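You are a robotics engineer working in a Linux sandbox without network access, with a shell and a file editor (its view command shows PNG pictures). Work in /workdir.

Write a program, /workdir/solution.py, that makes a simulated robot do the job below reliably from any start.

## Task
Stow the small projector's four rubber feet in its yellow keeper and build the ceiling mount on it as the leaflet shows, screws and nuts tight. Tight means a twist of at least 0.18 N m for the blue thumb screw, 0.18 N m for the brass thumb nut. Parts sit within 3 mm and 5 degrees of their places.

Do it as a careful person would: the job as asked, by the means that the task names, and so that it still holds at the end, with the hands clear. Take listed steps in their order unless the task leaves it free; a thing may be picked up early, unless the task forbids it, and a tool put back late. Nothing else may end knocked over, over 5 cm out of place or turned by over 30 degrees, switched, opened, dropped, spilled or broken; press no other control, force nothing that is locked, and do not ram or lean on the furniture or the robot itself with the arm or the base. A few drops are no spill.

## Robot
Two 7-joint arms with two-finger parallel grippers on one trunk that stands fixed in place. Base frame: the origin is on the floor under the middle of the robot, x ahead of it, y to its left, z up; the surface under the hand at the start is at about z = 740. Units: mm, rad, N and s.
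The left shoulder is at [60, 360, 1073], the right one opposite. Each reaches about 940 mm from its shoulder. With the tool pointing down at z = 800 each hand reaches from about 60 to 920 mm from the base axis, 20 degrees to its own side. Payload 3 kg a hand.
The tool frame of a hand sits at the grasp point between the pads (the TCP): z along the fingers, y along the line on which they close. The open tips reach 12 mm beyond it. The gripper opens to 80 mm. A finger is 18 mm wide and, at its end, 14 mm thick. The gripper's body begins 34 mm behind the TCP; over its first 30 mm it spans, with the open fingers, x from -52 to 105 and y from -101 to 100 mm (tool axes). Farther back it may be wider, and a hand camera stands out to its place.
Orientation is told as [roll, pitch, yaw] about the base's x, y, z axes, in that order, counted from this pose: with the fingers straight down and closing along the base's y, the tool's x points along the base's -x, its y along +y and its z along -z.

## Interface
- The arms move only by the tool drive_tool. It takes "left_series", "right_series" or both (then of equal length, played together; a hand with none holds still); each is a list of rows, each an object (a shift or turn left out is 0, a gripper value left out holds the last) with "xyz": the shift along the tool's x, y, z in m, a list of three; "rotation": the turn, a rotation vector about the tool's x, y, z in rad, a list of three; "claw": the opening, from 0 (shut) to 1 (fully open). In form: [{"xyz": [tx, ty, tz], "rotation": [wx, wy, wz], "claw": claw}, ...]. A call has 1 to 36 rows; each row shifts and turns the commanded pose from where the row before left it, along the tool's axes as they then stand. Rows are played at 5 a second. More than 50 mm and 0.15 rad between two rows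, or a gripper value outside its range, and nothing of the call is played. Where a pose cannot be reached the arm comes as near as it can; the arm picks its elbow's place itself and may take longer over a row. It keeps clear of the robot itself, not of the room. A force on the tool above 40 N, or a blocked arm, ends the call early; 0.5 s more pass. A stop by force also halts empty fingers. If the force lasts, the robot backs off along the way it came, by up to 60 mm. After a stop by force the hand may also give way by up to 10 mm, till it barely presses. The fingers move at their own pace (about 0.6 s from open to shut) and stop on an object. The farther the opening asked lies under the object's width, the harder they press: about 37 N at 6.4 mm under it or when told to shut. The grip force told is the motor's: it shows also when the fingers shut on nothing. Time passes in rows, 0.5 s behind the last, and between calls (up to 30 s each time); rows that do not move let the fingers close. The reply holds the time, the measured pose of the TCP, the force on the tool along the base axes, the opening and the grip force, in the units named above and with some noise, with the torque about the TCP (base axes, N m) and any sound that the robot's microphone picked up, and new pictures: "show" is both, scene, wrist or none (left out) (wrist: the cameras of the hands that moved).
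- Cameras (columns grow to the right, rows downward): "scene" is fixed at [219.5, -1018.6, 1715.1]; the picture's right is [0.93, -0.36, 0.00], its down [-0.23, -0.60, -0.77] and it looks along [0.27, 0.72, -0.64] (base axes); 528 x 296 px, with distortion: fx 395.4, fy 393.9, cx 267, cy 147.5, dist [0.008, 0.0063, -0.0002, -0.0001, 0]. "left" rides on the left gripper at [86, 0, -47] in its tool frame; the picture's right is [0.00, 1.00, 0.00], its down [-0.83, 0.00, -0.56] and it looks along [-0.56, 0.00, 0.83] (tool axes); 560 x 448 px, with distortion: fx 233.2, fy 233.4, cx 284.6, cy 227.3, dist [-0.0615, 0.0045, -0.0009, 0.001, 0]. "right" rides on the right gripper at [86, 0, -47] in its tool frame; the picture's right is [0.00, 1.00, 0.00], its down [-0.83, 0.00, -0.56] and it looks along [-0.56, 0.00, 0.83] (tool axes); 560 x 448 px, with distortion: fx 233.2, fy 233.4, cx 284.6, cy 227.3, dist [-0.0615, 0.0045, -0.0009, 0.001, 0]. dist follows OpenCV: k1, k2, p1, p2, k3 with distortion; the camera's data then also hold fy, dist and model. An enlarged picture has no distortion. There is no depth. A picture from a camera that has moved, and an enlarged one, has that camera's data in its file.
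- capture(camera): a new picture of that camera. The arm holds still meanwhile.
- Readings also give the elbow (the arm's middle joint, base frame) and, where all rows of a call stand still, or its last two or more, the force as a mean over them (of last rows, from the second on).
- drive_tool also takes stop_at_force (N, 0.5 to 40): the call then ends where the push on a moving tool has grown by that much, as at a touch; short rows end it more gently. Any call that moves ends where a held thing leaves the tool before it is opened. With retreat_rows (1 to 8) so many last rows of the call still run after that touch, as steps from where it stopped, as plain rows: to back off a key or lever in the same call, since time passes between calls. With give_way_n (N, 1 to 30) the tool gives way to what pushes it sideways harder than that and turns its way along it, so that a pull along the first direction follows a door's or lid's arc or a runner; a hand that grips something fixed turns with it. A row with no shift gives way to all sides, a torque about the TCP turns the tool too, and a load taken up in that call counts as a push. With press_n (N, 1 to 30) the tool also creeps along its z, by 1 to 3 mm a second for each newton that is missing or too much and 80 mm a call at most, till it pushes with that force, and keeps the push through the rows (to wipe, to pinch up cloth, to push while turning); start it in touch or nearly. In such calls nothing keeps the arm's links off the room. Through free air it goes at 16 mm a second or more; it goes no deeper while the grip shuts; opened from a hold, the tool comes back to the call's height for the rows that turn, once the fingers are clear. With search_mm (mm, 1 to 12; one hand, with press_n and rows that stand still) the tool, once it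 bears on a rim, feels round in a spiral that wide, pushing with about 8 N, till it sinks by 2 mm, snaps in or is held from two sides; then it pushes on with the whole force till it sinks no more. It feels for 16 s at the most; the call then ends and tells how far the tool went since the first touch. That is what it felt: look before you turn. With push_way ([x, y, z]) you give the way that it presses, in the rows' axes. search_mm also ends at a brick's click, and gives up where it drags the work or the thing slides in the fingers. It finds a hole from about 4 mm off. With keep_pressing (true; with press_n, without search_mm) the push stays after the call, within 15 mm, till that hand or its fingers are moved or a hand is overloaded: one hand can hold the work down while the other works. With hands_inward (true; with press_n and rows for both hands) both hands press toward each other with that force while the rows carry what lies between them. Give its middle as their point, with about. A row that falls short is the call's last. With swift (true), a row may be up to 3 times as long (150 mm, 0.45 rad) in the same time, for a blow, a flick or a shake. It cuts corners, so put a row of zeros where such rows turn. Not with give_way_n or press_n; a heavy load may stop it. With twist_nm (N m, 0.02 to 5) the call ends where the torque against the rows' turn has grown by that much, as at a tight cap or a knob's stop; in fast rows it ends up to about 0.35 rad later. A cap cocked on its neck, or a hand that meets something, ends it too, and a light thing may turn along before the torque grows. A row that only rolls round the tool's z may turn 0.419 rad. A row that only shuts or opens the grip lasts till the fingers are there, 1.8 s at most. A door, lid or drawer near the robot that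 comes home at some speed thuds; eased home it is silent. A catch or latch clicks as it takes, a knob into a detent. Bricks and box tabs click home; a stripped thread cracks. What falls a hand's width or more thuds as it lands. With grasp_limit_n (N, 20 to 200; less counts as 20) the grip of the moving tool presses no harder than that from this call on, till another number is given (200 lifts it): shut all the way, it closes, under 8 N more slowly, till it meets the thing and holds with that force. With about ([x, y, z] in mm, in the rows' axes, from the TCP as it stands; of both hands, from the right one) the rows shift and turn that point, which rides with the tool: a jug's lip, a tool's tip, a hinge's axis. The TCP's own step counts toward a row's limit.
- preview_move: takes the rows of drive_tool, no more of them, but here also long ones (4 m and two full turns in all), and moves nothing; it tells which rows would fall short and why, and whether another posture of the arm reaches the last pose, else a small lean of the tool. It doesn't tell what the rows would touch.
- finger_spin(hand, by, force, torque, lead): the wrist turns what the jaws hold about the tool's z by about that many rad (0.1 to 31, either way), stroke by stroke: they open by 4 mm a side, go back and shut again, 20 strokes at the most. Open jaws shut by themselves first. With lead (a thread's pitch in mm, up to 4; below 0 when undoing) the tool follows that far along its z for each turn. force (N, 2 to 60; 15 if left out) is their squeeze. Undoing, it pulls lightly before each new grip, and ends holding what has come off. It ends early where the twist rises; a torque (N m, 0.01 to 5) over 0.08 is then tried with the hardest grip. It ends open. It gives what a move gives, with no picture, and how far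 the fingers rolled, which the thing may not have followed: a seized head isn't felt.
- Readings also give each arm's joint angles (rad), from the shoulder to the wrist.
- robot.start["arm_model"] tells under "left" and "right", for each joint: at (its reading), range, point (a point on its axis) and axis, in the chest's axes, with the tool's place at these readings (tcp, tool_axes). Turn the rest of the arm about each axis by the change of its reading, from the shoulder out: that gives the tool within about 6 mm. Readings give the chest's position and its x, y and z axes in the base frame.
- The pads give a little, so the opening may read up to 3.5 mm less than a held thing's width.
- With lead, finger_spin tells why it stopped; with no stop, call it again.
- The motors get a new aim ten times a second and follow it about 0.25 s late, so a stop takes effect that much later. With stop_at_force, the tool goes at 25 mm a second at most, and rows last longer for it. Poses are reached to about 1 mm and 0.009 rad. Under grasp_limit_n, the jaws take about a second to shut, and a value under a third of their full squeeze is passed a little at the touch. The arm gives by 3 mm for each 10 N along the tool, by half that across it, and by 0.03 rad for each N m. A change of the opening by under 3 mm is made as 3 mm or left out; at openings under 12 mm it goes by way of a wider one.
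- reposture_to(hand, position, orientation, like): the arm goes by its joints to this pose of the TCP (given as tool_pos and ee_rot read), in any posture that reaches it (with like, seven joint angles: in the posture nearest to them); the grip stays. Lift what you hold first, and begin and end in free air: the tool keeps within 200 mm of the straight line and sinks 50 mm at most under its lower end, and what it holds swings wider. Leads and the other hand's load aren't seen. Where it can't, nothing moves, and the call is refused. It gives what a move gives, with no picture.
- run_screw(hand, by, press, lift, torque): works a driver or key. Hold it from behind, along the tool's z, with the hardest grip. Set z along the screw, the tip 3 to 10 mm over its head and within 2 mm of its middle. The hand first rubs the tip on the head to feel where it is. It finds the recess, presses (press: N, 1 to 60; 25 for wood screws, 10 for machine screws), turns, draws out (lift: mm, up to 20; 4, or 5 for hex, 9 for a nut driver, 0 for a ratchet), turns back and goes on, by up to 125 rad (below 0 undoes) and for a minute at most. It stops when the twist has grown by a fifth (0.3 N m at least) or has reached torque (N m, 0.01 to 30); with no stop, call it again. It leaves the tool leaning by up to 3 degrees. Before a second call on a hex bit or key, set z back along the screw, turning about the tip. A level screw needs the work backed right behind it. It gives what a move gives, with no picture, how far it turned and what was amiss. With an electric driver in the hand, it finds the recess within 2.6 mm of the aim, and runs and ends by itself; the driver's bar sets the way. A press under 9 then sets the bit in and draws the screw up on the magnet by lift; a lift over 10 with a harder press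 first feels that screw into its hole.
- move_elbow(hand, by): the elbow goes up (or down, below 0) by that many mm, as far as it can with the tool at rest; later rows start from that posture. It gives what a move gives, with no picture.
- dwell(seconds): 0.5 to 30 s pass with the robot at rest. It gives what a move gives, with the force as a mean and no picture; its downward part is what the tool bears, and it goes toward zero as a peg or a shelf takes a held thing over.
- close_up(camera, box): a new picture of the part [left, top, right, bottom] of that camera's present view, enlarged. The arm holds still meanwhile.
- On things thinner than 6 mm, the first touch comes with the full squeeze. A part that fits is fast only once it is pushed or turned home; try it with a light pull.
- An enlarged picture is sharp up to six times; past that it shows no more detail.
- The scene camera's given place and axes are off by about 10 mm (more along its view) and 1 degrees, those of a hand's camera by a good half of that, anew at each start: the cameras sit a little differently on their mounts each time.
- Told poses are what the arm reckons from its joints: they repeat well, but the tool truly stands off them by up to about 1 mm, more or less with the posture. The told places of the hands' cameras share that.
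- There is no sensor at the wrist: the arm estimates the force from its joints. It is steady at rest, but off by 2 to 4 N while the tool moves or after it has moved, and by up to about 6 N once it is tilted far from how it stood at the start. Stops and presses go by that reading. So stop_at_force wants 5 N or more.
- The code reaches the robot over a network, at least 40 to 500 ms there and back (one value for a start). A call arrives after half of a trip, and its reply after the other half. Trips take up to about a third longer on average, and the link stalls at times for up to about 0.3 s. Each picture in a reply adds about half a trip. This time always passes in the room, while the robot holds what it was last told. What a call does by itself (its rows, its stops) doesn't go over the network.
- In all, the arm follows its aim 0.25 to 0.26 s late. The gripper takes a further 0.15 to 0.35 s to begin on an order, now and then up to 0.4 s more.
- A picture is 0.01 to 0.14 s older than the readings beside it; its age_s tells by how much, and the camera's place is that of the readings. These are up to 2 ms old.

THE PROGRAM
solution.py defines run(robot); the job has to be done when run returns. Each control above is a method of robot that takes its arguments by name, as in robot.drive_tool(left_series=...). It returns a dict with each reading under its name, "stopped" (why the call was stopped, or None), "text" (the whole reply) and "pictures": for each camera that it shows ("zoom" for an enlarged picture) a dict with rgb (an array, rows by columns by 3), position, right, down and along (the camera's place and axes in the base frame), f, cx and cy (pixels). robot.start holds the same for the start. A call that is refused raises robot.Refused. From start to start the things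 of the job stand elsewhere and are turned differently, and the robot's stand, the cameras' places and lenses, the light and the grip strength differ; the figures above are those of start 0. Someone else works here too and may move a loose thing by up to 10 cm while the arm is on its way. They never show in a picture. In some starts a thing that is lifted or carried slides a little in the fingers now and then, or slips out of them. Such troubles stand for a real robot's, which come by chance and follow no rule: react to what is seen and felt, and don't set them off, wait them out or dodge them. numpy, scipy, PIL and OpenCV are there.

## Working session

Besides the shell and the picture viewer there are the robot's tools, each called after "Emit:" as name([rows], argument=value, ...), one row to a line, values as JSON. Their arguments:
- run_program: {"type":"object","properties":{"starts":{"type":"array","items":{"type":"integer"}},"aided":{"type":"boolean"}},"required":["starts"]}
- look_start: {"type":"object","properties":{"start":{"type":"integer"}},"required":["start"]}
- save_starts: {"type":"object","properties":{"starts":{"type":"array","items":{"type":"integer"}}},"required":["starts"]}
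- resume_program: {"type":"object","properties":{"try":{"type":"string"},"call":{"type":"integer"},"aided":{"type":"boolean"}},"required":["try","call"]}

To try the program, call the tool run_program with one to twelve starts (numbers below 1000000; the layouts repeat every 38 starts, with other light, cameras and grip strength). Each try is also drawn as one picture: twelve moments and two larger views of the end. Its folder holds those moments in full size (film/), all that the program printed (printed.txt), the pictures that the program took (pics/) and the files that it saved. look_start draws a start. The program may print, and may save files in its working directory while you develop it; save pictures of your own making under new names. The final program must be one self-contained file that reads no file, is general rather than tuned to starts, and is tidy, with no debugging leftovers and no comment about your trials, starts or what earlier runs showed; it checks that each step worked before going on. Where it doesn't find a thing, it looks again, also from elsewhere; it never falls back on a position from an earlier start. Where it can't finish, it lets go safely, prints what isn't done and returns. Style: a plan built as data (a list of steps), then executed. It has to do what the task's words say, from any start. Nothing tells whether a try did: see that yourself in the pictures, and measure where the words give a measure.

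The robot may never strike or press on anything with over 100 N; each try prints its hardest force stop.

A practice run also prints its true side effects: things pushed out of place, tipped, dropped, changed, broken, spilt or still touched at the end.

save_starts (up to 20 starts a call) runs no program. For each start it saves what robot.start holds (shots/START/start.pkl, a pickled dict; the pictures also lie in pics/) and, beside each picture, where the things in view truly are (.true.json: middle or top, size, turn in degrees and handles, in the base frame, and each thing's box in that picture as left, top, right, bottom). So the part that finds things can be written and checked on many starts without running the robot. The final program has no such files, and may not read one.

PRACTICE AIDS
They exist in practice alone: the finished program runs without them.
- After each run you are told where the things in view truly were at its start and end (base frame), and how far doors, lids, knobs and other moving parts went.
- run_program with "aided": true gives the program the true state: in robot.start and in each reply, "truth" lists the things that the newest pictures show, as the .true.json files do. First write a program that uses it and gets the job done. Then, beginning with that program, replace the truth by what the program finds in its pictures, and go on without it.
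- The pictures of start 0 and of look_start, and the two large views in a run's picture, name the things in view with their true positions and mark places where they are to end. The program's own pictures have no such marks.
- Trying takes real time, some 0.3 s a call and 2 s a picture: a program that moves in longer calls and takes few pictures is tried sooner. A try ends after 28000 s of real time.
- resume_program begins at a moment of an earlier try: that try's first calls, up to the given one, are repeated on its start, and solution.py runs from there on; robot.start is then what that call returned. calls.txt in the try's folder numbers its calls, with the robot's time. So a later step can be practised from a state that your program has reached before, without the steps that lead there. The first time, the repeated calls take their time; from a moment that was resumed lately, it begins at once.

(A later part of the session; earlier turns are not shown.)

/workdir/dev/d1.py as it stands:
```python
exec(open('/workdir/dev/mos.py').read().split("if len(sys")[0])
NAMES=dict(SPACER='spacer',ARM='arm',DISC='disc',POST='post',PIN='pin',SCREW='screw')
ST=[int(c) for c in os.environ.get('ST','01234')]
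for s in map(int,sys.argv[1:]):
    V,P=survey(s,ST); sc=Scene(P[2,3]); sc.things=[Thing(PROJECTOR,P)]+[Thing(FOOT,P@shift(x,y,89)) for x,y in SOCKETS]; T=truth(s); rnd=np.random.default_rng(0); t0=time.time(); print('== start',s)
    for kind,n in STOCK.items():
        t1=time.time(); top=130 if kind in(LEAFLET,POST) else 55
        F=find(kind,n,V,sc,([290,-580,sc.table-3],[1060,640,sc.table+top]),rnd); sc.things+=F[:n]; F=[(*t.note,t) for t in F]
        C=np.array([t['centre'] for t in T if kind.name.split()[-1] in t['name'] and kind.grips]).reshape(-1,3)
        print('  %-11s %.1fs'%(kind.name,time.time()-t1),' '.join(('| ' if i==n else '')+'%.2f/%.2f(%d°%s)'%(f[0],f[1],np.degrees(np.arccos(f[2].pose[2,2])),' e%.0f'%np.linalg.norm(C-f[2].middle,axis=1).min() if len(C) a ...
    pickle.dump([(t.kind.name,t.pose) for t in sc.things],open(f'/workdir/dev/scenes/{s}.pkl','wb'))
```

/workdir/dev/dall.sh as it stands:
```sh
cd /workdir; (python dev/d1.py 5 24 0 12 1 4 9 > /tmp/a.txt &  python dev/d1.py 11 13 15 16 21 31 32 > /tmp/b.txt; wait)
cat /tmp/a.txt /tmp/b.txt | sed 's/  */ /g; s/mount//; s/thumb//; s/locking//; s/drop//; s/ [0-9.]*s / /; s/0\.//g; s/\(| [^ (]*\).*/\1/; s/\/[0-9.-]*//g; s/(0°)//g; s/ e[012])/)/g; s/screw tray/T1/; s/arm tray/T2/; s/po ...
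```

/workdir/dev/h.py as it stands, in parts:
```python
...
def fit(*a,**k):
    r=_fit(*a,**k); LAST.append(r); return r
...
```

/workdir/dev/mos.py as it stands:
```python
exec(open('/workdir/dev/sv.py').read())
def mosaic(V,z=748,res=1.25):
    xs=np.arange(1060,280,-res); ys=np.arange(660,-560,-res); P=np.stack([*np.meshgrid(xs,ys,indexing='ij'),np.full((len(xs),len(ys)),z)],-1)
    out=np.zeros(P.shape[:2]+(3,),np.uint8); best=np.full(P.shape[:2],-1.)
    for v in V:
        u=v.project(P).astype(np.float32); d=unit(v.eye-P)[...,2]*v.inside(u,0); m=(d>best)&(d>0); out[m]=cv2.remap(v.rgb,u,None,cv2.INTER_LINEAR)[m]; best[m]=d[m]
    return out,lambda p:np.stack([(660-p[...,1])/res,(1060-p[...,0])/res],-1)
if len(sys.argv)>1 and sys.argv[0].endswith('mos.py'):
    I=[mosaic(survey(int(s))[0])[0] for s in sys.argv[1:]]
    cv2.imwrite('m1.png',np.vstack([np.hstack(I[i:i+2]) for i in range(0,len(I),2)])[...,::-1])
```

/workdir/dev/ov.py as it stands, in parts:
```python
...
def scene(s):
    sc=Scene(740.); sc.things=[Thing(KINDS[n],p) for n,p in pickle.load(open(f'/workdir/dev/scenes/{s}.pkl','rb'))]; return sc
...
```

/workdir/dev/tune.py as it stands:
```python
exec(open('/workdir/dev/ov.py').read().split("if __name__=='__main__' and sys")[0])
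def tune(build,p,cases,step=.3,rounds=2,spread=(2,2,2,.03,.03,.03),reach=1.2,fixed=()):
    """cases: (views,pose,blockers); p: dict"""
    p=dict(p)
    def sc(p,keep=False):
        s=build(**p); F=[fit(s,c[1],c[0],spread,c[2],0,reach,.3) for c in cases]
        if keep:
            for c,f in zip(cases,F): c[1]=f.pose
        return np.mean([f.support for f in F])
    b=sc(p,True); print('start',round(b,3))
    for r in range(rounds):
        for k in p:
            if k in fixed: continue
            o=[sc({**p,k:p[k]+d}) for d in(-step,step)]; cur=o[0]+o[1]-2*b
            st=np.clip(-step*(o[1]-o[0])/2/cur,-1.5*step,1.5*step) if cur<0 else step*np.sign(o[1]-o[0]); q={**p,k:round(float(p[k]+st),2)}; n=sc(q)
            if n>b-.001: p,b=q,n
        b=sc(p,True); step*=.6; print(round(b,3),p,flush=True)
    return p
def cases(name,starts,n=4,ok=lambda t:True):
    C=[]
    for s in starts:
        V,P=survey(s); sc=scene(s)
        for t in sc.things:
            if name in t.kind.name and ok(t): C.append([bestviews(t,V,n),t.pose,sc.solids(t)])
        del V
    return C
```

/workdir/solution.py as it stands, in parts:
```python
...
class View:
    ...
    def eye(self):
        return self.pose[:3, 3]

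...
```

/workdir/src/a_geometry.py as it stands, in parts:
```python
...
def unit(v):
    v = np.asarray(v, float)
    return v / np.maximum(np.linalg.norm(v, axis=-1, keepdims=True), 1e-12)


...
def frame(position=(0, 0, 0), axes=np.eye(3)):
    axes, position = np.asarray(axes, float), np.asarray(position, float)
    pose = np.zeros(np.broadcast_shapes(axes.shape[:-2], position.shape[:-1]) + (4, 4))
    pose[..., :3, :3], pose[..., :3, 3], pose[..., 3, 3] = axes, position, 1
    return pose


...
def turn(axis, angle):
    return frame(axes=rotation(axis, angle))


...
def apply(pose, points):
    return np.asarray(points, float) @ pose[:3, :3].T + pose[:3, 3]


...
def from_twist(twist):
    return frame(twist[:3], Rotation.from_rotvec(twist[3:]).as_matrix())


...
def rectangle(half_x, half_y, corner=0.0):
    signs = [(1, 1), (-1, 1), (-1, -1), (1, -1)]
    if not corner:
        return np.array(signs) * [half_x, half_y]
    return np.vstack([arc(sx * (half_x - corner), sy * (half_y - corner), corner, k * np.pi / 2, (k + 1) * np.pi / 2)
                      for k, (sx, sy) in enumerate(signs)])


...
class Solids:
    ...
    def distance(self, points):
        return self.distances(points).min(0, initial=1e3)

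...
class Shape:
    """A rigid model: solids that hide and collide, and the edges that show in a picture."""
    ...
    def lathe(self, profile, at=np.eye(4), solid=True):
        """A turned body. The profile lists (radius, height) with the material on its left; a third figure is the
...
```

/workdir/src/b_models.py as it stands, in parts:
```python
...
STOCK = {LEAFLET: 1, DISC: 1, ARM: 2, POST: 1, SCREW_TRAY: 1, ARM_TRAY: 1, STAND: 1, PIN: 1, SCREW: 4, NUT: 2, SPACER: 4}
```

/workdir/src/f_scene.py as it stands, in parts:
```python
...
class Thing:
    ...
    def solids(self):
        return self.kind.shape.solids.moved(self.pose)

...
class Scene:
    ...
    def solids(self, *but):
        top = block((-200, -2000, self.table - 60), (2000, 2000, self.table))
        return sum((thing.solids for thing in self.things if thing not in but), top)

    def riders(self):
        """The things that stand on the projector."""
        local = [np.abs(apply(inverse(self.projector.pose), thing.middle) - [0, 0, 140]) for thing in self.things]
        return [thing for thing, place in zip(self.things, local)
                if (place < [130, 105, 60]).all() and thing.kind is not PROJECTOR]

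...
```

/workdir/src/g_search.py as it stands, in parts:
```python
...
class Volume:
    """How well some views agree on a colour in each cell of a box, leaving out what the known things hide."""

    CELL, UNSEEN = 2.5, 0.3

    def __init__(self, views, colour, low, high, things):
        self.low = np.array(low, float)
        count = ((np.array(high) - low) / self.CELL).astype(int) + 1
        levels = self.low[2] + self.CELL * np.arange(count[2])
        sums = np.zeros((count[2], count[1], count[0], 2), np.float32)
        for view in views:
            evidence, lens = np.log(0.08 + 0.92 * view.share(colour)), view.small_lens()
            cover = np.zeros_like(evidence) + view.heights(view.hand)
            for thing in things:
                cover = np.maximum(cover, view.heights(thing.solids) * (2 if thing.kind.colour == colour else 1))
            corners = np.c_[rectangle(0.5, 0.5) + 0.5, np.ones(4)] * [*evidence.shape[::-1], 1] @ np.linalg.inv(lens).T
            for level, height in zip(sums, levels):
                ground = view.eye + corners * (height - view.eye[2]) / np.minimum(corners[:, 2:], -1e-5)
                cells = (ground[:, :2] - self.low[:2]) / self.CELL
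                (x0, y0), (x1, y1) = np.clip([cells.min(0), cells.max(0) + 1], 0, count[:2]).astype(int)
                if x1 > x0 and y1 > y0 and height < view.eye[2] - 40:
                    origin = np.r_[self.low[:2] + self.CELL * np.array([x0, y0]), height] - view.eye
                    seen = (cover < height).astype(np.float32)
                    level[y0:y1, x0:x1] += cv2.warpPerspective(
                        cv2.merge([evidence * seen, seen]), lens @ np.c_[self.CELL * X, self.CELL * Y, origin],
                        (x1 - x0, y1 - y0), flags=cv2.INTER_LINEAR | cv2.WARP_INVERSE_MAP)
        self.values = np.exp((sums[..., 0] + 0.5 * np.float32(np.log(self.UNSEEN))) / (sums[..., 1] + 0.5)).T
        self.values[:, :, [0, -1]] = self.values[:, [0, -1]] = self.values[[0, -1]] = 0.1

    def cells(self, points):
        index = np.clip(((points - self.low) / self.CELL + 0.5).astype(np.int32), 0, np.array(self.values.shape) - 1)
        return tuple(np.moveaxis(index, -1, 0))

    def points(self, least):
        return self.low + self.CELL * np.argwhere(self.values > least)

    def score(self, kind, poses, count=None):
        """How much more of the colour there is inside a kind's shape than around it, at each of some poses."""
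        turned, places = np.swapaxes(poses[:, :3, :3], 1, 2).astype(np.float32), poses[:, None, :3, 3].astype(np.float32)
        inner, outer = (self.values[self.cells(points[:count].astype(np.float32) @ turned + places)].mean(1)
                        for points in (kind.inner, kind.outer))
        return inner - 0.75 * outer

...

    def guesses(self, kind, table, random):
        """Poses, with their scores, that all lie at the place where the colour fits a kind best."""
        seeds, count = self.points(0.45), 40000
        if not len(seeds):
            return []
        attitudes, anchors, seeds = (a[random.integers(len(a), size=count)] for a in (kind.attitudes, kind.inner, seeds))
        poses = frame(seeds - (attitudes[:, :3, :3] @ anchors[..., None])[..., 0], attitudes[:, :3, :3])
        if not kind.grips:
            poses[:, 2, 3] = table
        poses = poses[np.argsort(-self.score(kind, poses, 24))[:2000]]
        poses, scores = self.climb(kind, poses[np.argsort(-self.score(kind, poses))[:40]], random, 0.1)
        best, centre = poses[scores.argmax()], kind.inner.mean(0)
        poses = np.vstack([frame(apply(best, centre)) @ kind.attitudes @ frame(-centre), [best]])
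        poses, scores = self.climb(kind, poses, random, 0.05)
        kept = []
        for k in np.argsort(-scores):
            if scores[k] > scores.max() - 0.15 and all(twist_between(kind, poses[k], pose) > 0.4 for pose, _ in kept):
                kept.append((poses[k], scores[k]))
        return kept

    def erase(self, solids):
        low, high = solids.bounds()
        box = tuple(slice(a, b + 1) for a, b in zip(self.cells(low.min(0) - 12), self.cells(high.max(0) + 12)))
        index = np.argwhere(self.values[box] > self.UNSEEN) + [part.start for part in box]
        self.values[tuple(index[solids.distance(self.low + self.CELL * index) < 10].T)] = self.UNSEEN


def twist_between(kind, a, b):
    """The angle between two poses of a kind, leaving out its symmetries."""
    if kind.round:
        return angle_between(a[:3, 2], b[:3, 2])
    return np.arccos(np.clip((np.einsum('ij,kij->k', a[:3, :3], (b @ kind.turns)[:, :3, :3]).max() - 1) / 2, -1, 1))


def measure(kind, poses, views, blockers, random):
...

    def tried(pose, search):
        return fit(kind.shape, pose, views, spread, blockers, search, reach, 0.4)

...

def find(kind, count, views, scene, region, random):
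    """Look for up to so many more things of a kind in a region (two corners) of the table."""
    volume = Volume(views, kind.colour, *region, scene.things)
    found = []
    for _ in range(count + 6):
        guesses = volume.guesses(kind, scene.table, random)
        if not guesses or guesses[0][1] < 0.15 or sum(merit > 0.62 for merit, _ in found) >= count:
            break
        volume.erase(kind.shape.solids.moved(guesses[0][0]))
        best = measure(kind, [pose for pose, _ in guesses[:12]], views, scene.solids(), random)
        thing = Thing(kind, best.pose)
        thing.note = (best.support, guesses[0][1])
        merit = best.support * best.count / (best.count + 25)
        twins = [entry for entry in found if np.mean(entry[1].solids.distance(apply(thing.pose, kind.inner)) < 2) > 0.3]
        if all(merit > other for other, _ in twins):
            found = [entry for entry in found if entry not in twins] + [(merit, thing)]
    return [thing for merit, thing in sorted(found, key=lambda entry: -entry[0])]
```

View /workdir/m1.png

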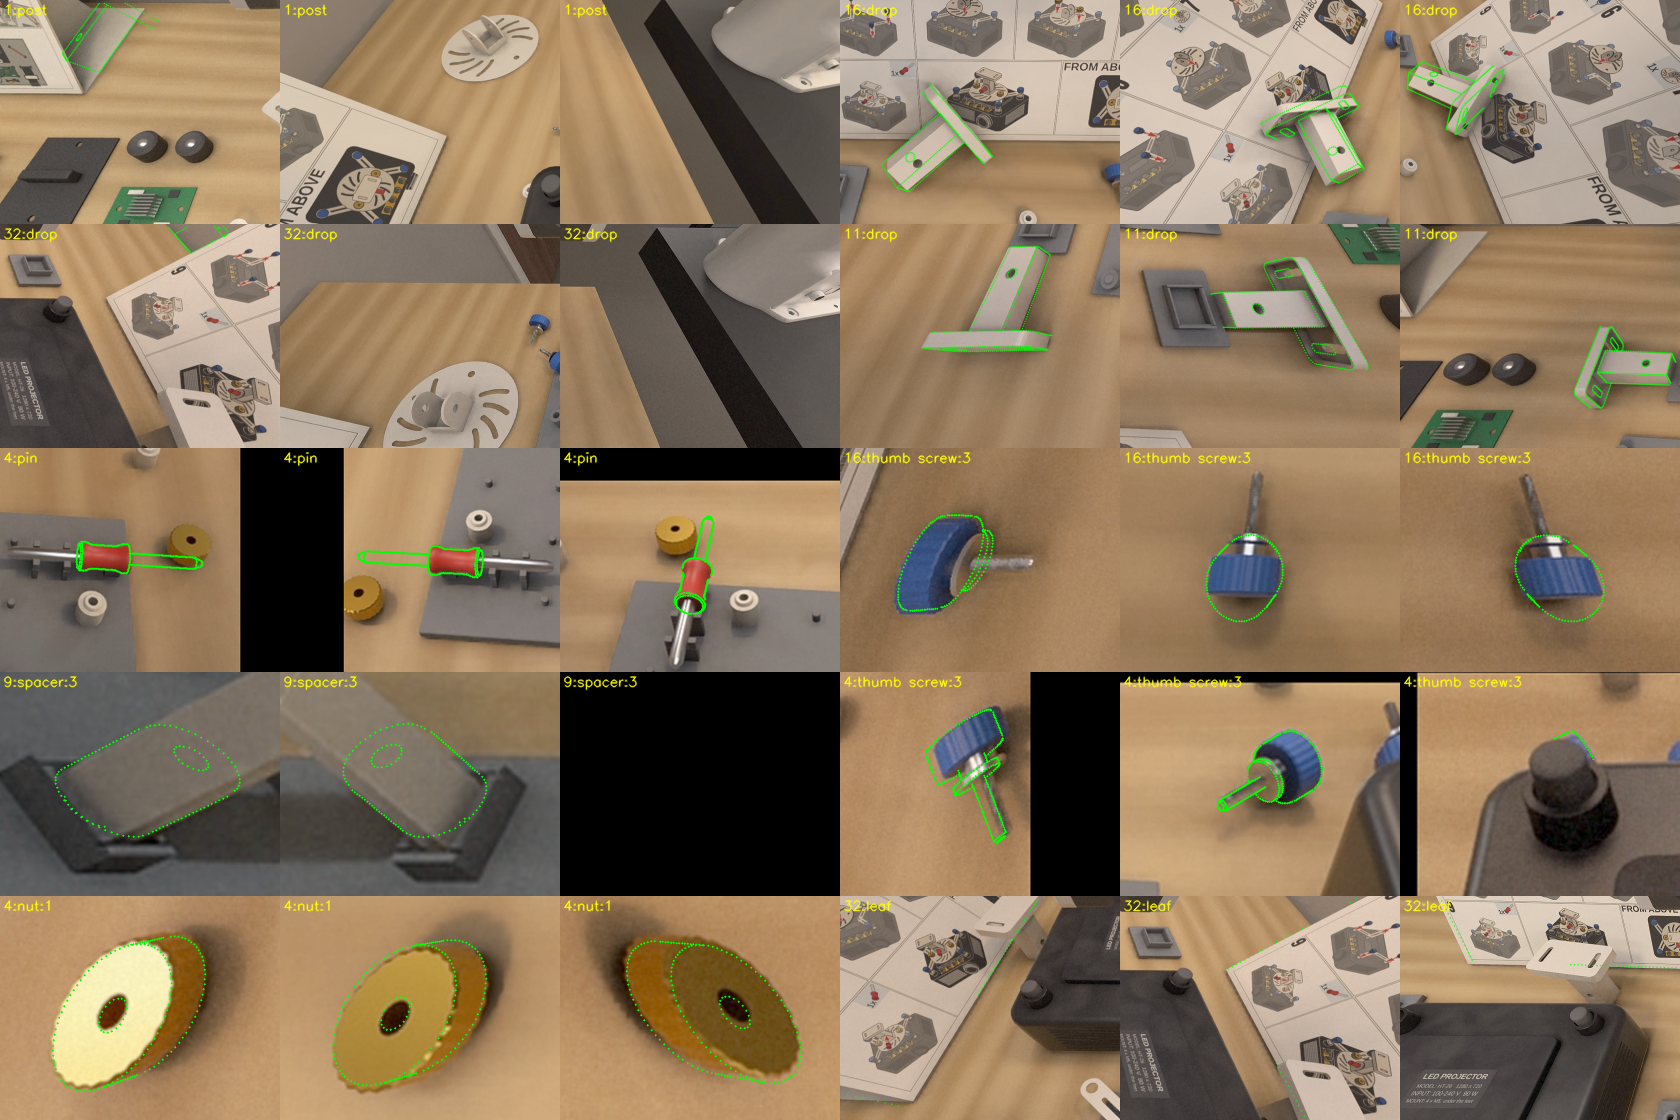

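```bash
cd /workdir; python - <<'E'
s=open('src/g_search.py').read()
s=s.replace("    CELL, UNSEEN = 2.5, 0.3\n","    CELL = 2.5\n")
a=s.index("        self.values = np.exp("); b=s.index("    def cells")
s=s[:a]+'''        sums[:, :, [0, -1]] = sums[:, [0, -1]] = sums[[0, -1]] = (-2, 1)
        # What few views show counts against a match, both inside a shape and around it.
        self.inner, self.outer = (np.exp((sums[..., 0] + doubt) / (sums[..., 1] + 0.5)).T for doubt in (-0.5, -0.25))

'''+s[b:]
s=s.replace("np.array(self.values.shape)","np.array(self.inner.shape)").replace("np.argwhere(self.values > least)","np.argwhere(self.inner > least)")
s=s.replace('''        inner, outer = (self.values[self.cells(points[:count].astype(np.float32) @ turned + places)].mean(1)
                        for points in (kind.inner, kind.outer))''','''        inner, outer = (values[self.cells(points[:count].astype(np.float32) @ turned + places)].mean(1)
                        for values, points in ((self.inner, kind.inner), (self.outer, kind.outer)))''')
s=s.replace("def guesses(self, kind, table, random):","def guesses(self, kind, scene, random):").replace("poses[:, 2, 3] = table","poses[:, 2, 3] = scene.table")
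s=s.replace("        seeds, count = self.points(0.45), 40000\n","        seeds, count = self.points(0.45), 40000\n        seeds = seeds[scene.over_table(seeds)]\n")
s=s.replace('''        kept = []
        for k in np.argsort(-scores):
            if scores[k] > scores.max() - 0.15 and''','''        restful = (np.abs(poses[:, 2, None, :3] - np.array(kind.rests)[:, 2, :3]).max(-1) < 0.25).any(1)
        kept = []
        for k in np.argsort(-scores - 0.1 * restful):
            if scores[k] > scores.max() - 0.2 and''')
a=s.index("        index = np.argwhere(self.values[box]"); b=s.index("def twist_between")
s=s[:a]+'''        index = np.argwhere(self.inner[box] > 0.3) + [part.start for part in box]
        self.inner[tuple(index[solids.distance(self.low + self.CELL * index) < 10].T)] = 0.3


'''+s[b:]
a=s.index("    def tried(pose, search):"); b=s.index("def find(")
s=s[:a]+'''    fits = []
    for k in range(len(poses) + 24):
        pose = poses[k] if k < len(poses) else fits[k % 3 % len(fits)].pose
        if k >= len(poses):
            centre = apply(pose, kind.inner.mean(0))
            pose = frame(centre) @ from_twist(random.normal(size=6) * spread * 1.3) @ frame(-centre) @ pose
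        fits = sorted(fits + [fit(kind.shape, pose, views, spread, blockers, 2.5 * reach, reach, 0.4)], key=evidence)[::-1]
        if k >= min(2, len(poses) - 1) and not min(0.015 * k, 0.4) < fits[0].support < 0.7:
            break
    sides = [np.eye(4)] + [frame(kind.inner.mean(0)) @ turn(X, np.pi) @ frame(-kind.inner.mean(0))] * kind.round
    return max((fit(kind.shape, fits[0].pose @ side, views, spread, blockers, 0.0, 1.8, 0.4) for side in sides), key=evidence)


'''+s[b:]
s=s.replace("volume.guesses(kind, scene.table, random)","volume.guesses(kind, scene, random)").replace("guesses[:12]","guesses[:30]").replace("guesses[0][1] < 0.15","guesses[0][1] < 0.1")
s=s.replace("best.count / (best.count + 25)","best.count / (best.count + 0.1 * len(kind.shape.edges))").replace("merit > 0.62","merit > 0.6")
s+='''

def map_table(views, scene, region):
    """Note where the table shows bare, and its outline."""
    low, high = (np.r_[corner[:2], scene.table + side * Volume.CELL] for corner, side in zip(region, (-0.5, 1.6)))
    bare = (Volume(views, 'wood', low, high, []).inner[..., 1] > 0.45).astype(np.uint8)
    bare = cv2.morphologyEx(cv2.medianBlur(bare, 5), cv2.MORPH_OPEN, np.ones((5, 5)))
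    _, labels, sizes, _ = cv2.connectedComponentsWithStats(bare)
    wood = np.argwhere(labels == 1 + sizes[1:, cv2.CC_STAT_AREA].argmax())
    scene.outline = low[:2] + Volume.CELL * cv2.convexHull(wood)[:, 0]
    scene.free = low[:2] + Volume.CELL * 6 * np.argwhere(cv2.erode(bare, np.ones((15, 15)))[::6, ::6])
'''
open('src/g_search.py','w').write(s)
s=open('src/f_scene.py').read()
s=s.replace("bare\n","bare\n        self.outline = rectangle(2000, 2000)  # of the table, anticlockwise\n")
s=s.replace("    def riders(",'''    def over_table(self, points, margin=0.0):
        inside = np.ones(len(points), bool)
        for corner, way in zip(self.outline, unit(np.roll(self.outline, -1, 0) - self.outline)):
            inside &= (points[:, :2] - corner) @ [-way[1], way[0]] > margin
        return inside

    def riders(''')
open('src/f_scene.py','w').write(s)
s=open('dev/d1.py').read()
s=s.replace("    for kind,n in STOCK","    map_table(V,sc,([250,-600],[1020,620]))\n    for kind,n in STOCK").replace("[290,-580,sc.table-3],[1060,640,","[290,-580,sc.table-3],[1020,620,")
s=s.replace("for t in sc.things],open","for t in sc.things],open").replace("    pickle.dump([","    pickle.dump((sc.free,sc.outline),open(f'/workdir/dev/scenes/{s}t.pkl','wb')); pickle.dump([")
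open('dev/d1.py','w').write(s)
E
cat > dev/t2.py <<'E'
exec(open('/workdir/dev/tune.py').read())
def nut(b,rc,hc,R,R2,H): return Shape(1.0).lathe([(b,1),(b,0),(rc,0),(rc,hc),(R2,hc),(R,H),(b,H),(b,H-1)])
C=cases('nut',[24,0,1,11,15,31,13]); tune(nut,dict(b=3,rc=7.2,hc=5.2,R=12.9,R2=12.9,H=15.9),C,.3,3); print([round(np.degrees(np.arccos(c[1][2,2])),1) for c in C],[round(c[1][2,3],1) for c in C])
E
python dev/t2.py; time bash dev/dall.sh
```

```text
start 0.803
0.83 {'b': 3.01, 'rc': 7.27, 'hc': 5.4, 'R': 12.45, 'R2': 13.07, 'H': 15.9}
0.835 {'b': 2.95, 'rc': 7.19, 'hc': 5.42, 'R': 12.53, 'R2': 13.06, 'H': 15.89}
0.835 {'b': 3.0, 'rc': 7.18, 'hc': 5.41, 'R': 12.53, 'R2': 13.06, 'H': 15.88}
[np.float64(1.3), np.float64(2.4), np.float64(1.6), np.float64(50.4), np.float64(1.4), np.float64(88.4), np.float64(2.1), np.float64(88.5), np.float64(0.6), np.float64(1.5), np.float64(1.4), np.float64(1.3), np.float64(0.9), np.float64(0.5)] [np.float64(740.6), np.float64(741.3), np.float64(740.7), np.float64(746.1), np.float64(739.1), np.float64(751.7), np.float64(738.9), np.float64(752.0), np.float64(739.9), np.float64(747.6), np.float64(747.8), np.float64(739.7), np.float64(740.6), np.float64(740.0)]
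 5 L 78 disc 77(0°) arm 87(0°) 85(11°) post 87(0°) T1 80 T2 82 St 76 pin 78(88°) screw 83(89°) 79(89°) 78(89°) 71(89°) nut 83(2°) 82(3°) spacer 88(0°) 82(0°) 80(0°) 76(0°)
 24 L 86 disc 75(0°) arm 88(19°) 87(10°) post 91(0°) T1 80 T2 78 St 81 pin 73(90°) screw 78(89°) 77(90°) 74(90°) 70(89°) nut 80(4°) 78(3°) spacer 79(0°) 80(0°) 77(90°) 73(0°)
 0 L 73 disc 77(0°) arm 89(19°) 88(19°) post 94(0°) T1 80 | 34 T2 74 St 71 pin 72(87°) screw 80(89°) 80(89°) 78(89°) 77(89°) nut 81(52°) 81(3°) spacer 86(0°) 82(0°) 80(0°) 79(0°) | 49
 12 L 78 disc 78(0°) arm 89(16°) 87(0°) post 79(69°) T1 83 | 41 T2 78 St 77 pin 72(89°) screw 81(89°) 75(89°) 75(69°) 73(89°) nut 85(2°) 79(3°) spacer 84(0°) 81(0°) 80(0°) 77(0°) | 44
 1 L 79 disc 79(0°) arm 87(11°) 81(0°) post 39(11°) | 30 T1 79 | 42 T2 80 St 78 pin 72(87°) screw 84(90°) 81(90°) 77(90°) 75(89°) nut 85(3°) 76(88°) spacer 80(0°) 79(0°) 77(0°) 75(0°) | 38
 4 L 77 disc 76(0°) arm 83(0°) 82(0°) post 88(0°) T1 79 T2 75 St 79 pin 73(88°) screw 75(89°) 75(89°) 71(90° e3) 66(89° e4) nut 79(2°) 66(2°) spacer 88(0°) 78(0°) 74(1°) 67(0°) | 37
 9 L 86 disc 77(0°) arm 87(20°) 87(0°) post 89(0°) T1 73 | 40 T2 81 St 78 pin 75(88°) screw 90(1°) 77(89°) 77(69°) 75(89°) nut 82(3°) 79(2°) spacer 84(0°) 83(0°) 80(0°) 79(0°) | 37
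 11 L 67 disc 76(0°) arm 82(0°) 79(16°) post 71(82°) | 11 T1 79 T2 74 St 72 pin 78(89°) screw 82(89°) 80(90°) 77(89°) 75(89°) nut 86(3°) 76(89°) spacer 85(0°) 84(0°) 80(0°) 77(0°) | 40
 13 L 79 disc 75(0°) arm 85(14°) 84(16°) post 39(4°) | 32 T1 76 | 37 T2 79 St 80 pin 75(89°) screw 81(89°) 79(89°) 76(89°) 76(89°) nut 81(3°) 80(2°) spacer 83(90°) 80(0°) 79(0°) 74(0°)
 15 L 71 disc 78(0°) arm 88(19°) 85(0°) post 81(69°) T1 78 T2 81 St 82 pin 68(90°) screw 76(89°) 76(90°) 76(71°) 75(90°) nut 82(2°) 82(2°) spacer 83(0°) 81(0°) 77(0°) 75(0°)
 16 L 66 disc 78(0°) arm 93(23°) 86(0°) post 21(69°) | 17 T1 79 T2 79 St 79 pin 76(89°) screw 80(89°) 76(89°) 75(89°) 73(89°) nut 84(2°) 79(3°) spacer 83(0°) 82(0°) 80(0°) 79(0°)
 21 L 85 disc 76(0°) arm 86(0°) 83(0°) post 90(0°) T1 77 T2 80 St 77 pin 77(88°) screw 81(89°) 78(89°) 78(89°) 73(90°) nut 81(3°) 74(2°) spacer 83(0°) 82(0°) 80(0°) 75(0°)
 31 L 73(1°) disc 73(0°) arm 87(0°) 85(12°) post 88(35°) T1 79 T2 76 St 78 pin 73(89°) screw 83(89°) 78(90°) 78(90°) 78(89°) nut 82(2°) 81(2°) spacer 83(0°) 83(0°) 82(0°) 79(0°) | 43
 32 L 61 | 34 disc 79(0°) arm 86(12°) 75(11°) post 30(72°) | 26 T1 82 T2 71 St 70 pin 72(90°) screw 77(90°) 76(90°) 69(88°) 68(89°) nut 83(3°) 83(2°) spacer 85(0°) 80(0°) 78(0°) 43(133°) | 31
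real	3m33.272s
user	6m43.446s
sys	0m2.407s
```

```bash
cd /workdir; wc -l src/*.py dev/*.py; ls runs | tail
```

```text
   314 src/a_geometry.py
   221 src/b_models.py
   241 src/c_vision.py
    94 src/d_arm.py
   105 src/e_hand.py
    55 src/f_scene.py
   149 src/g_search.py
   189 src/h_planner.py
    27 src/i_plan.py
   137 src/j_work.py
    46 dev/ba0.py
     9 dev/c1.py
    16 dev/c2.py
    19 dev/c3.py
    19 dev/col1.py
    13 dev/col2.py
    35 dev/collect1.py
    43 dev/collect2.py
    12 dev/d1.py
    20 dev/env.py
    22 dev/exp1.py
    56 dev/exp2.py
    38 dev/h.py
    56 dev/lib0.py
     9 dev/m1.py
    22 dev/m2.py
    21 dev/m3.py
    34 dev/m4.py
    22 dev/m5.py
    18 dev/m6.py
     7 dev/m7.py
    19 dev/m8.py
    40 dev/meas.py
    16 dev/mont.py
    10 dev/mos.py
    22 dev/ortho.py
    26 dev/ov.py
    13 dev/show.py
    14 dev/sv.py
     5 dev/t.py
    11 dev/t1.py
     3 dev/t2.py
    26 dev/tune.py
  2274 total
015_start13
015_start15
015_start16
015_start21
015_start24
015_start31
015_start32
015_start4
015_start5
015_start9
```

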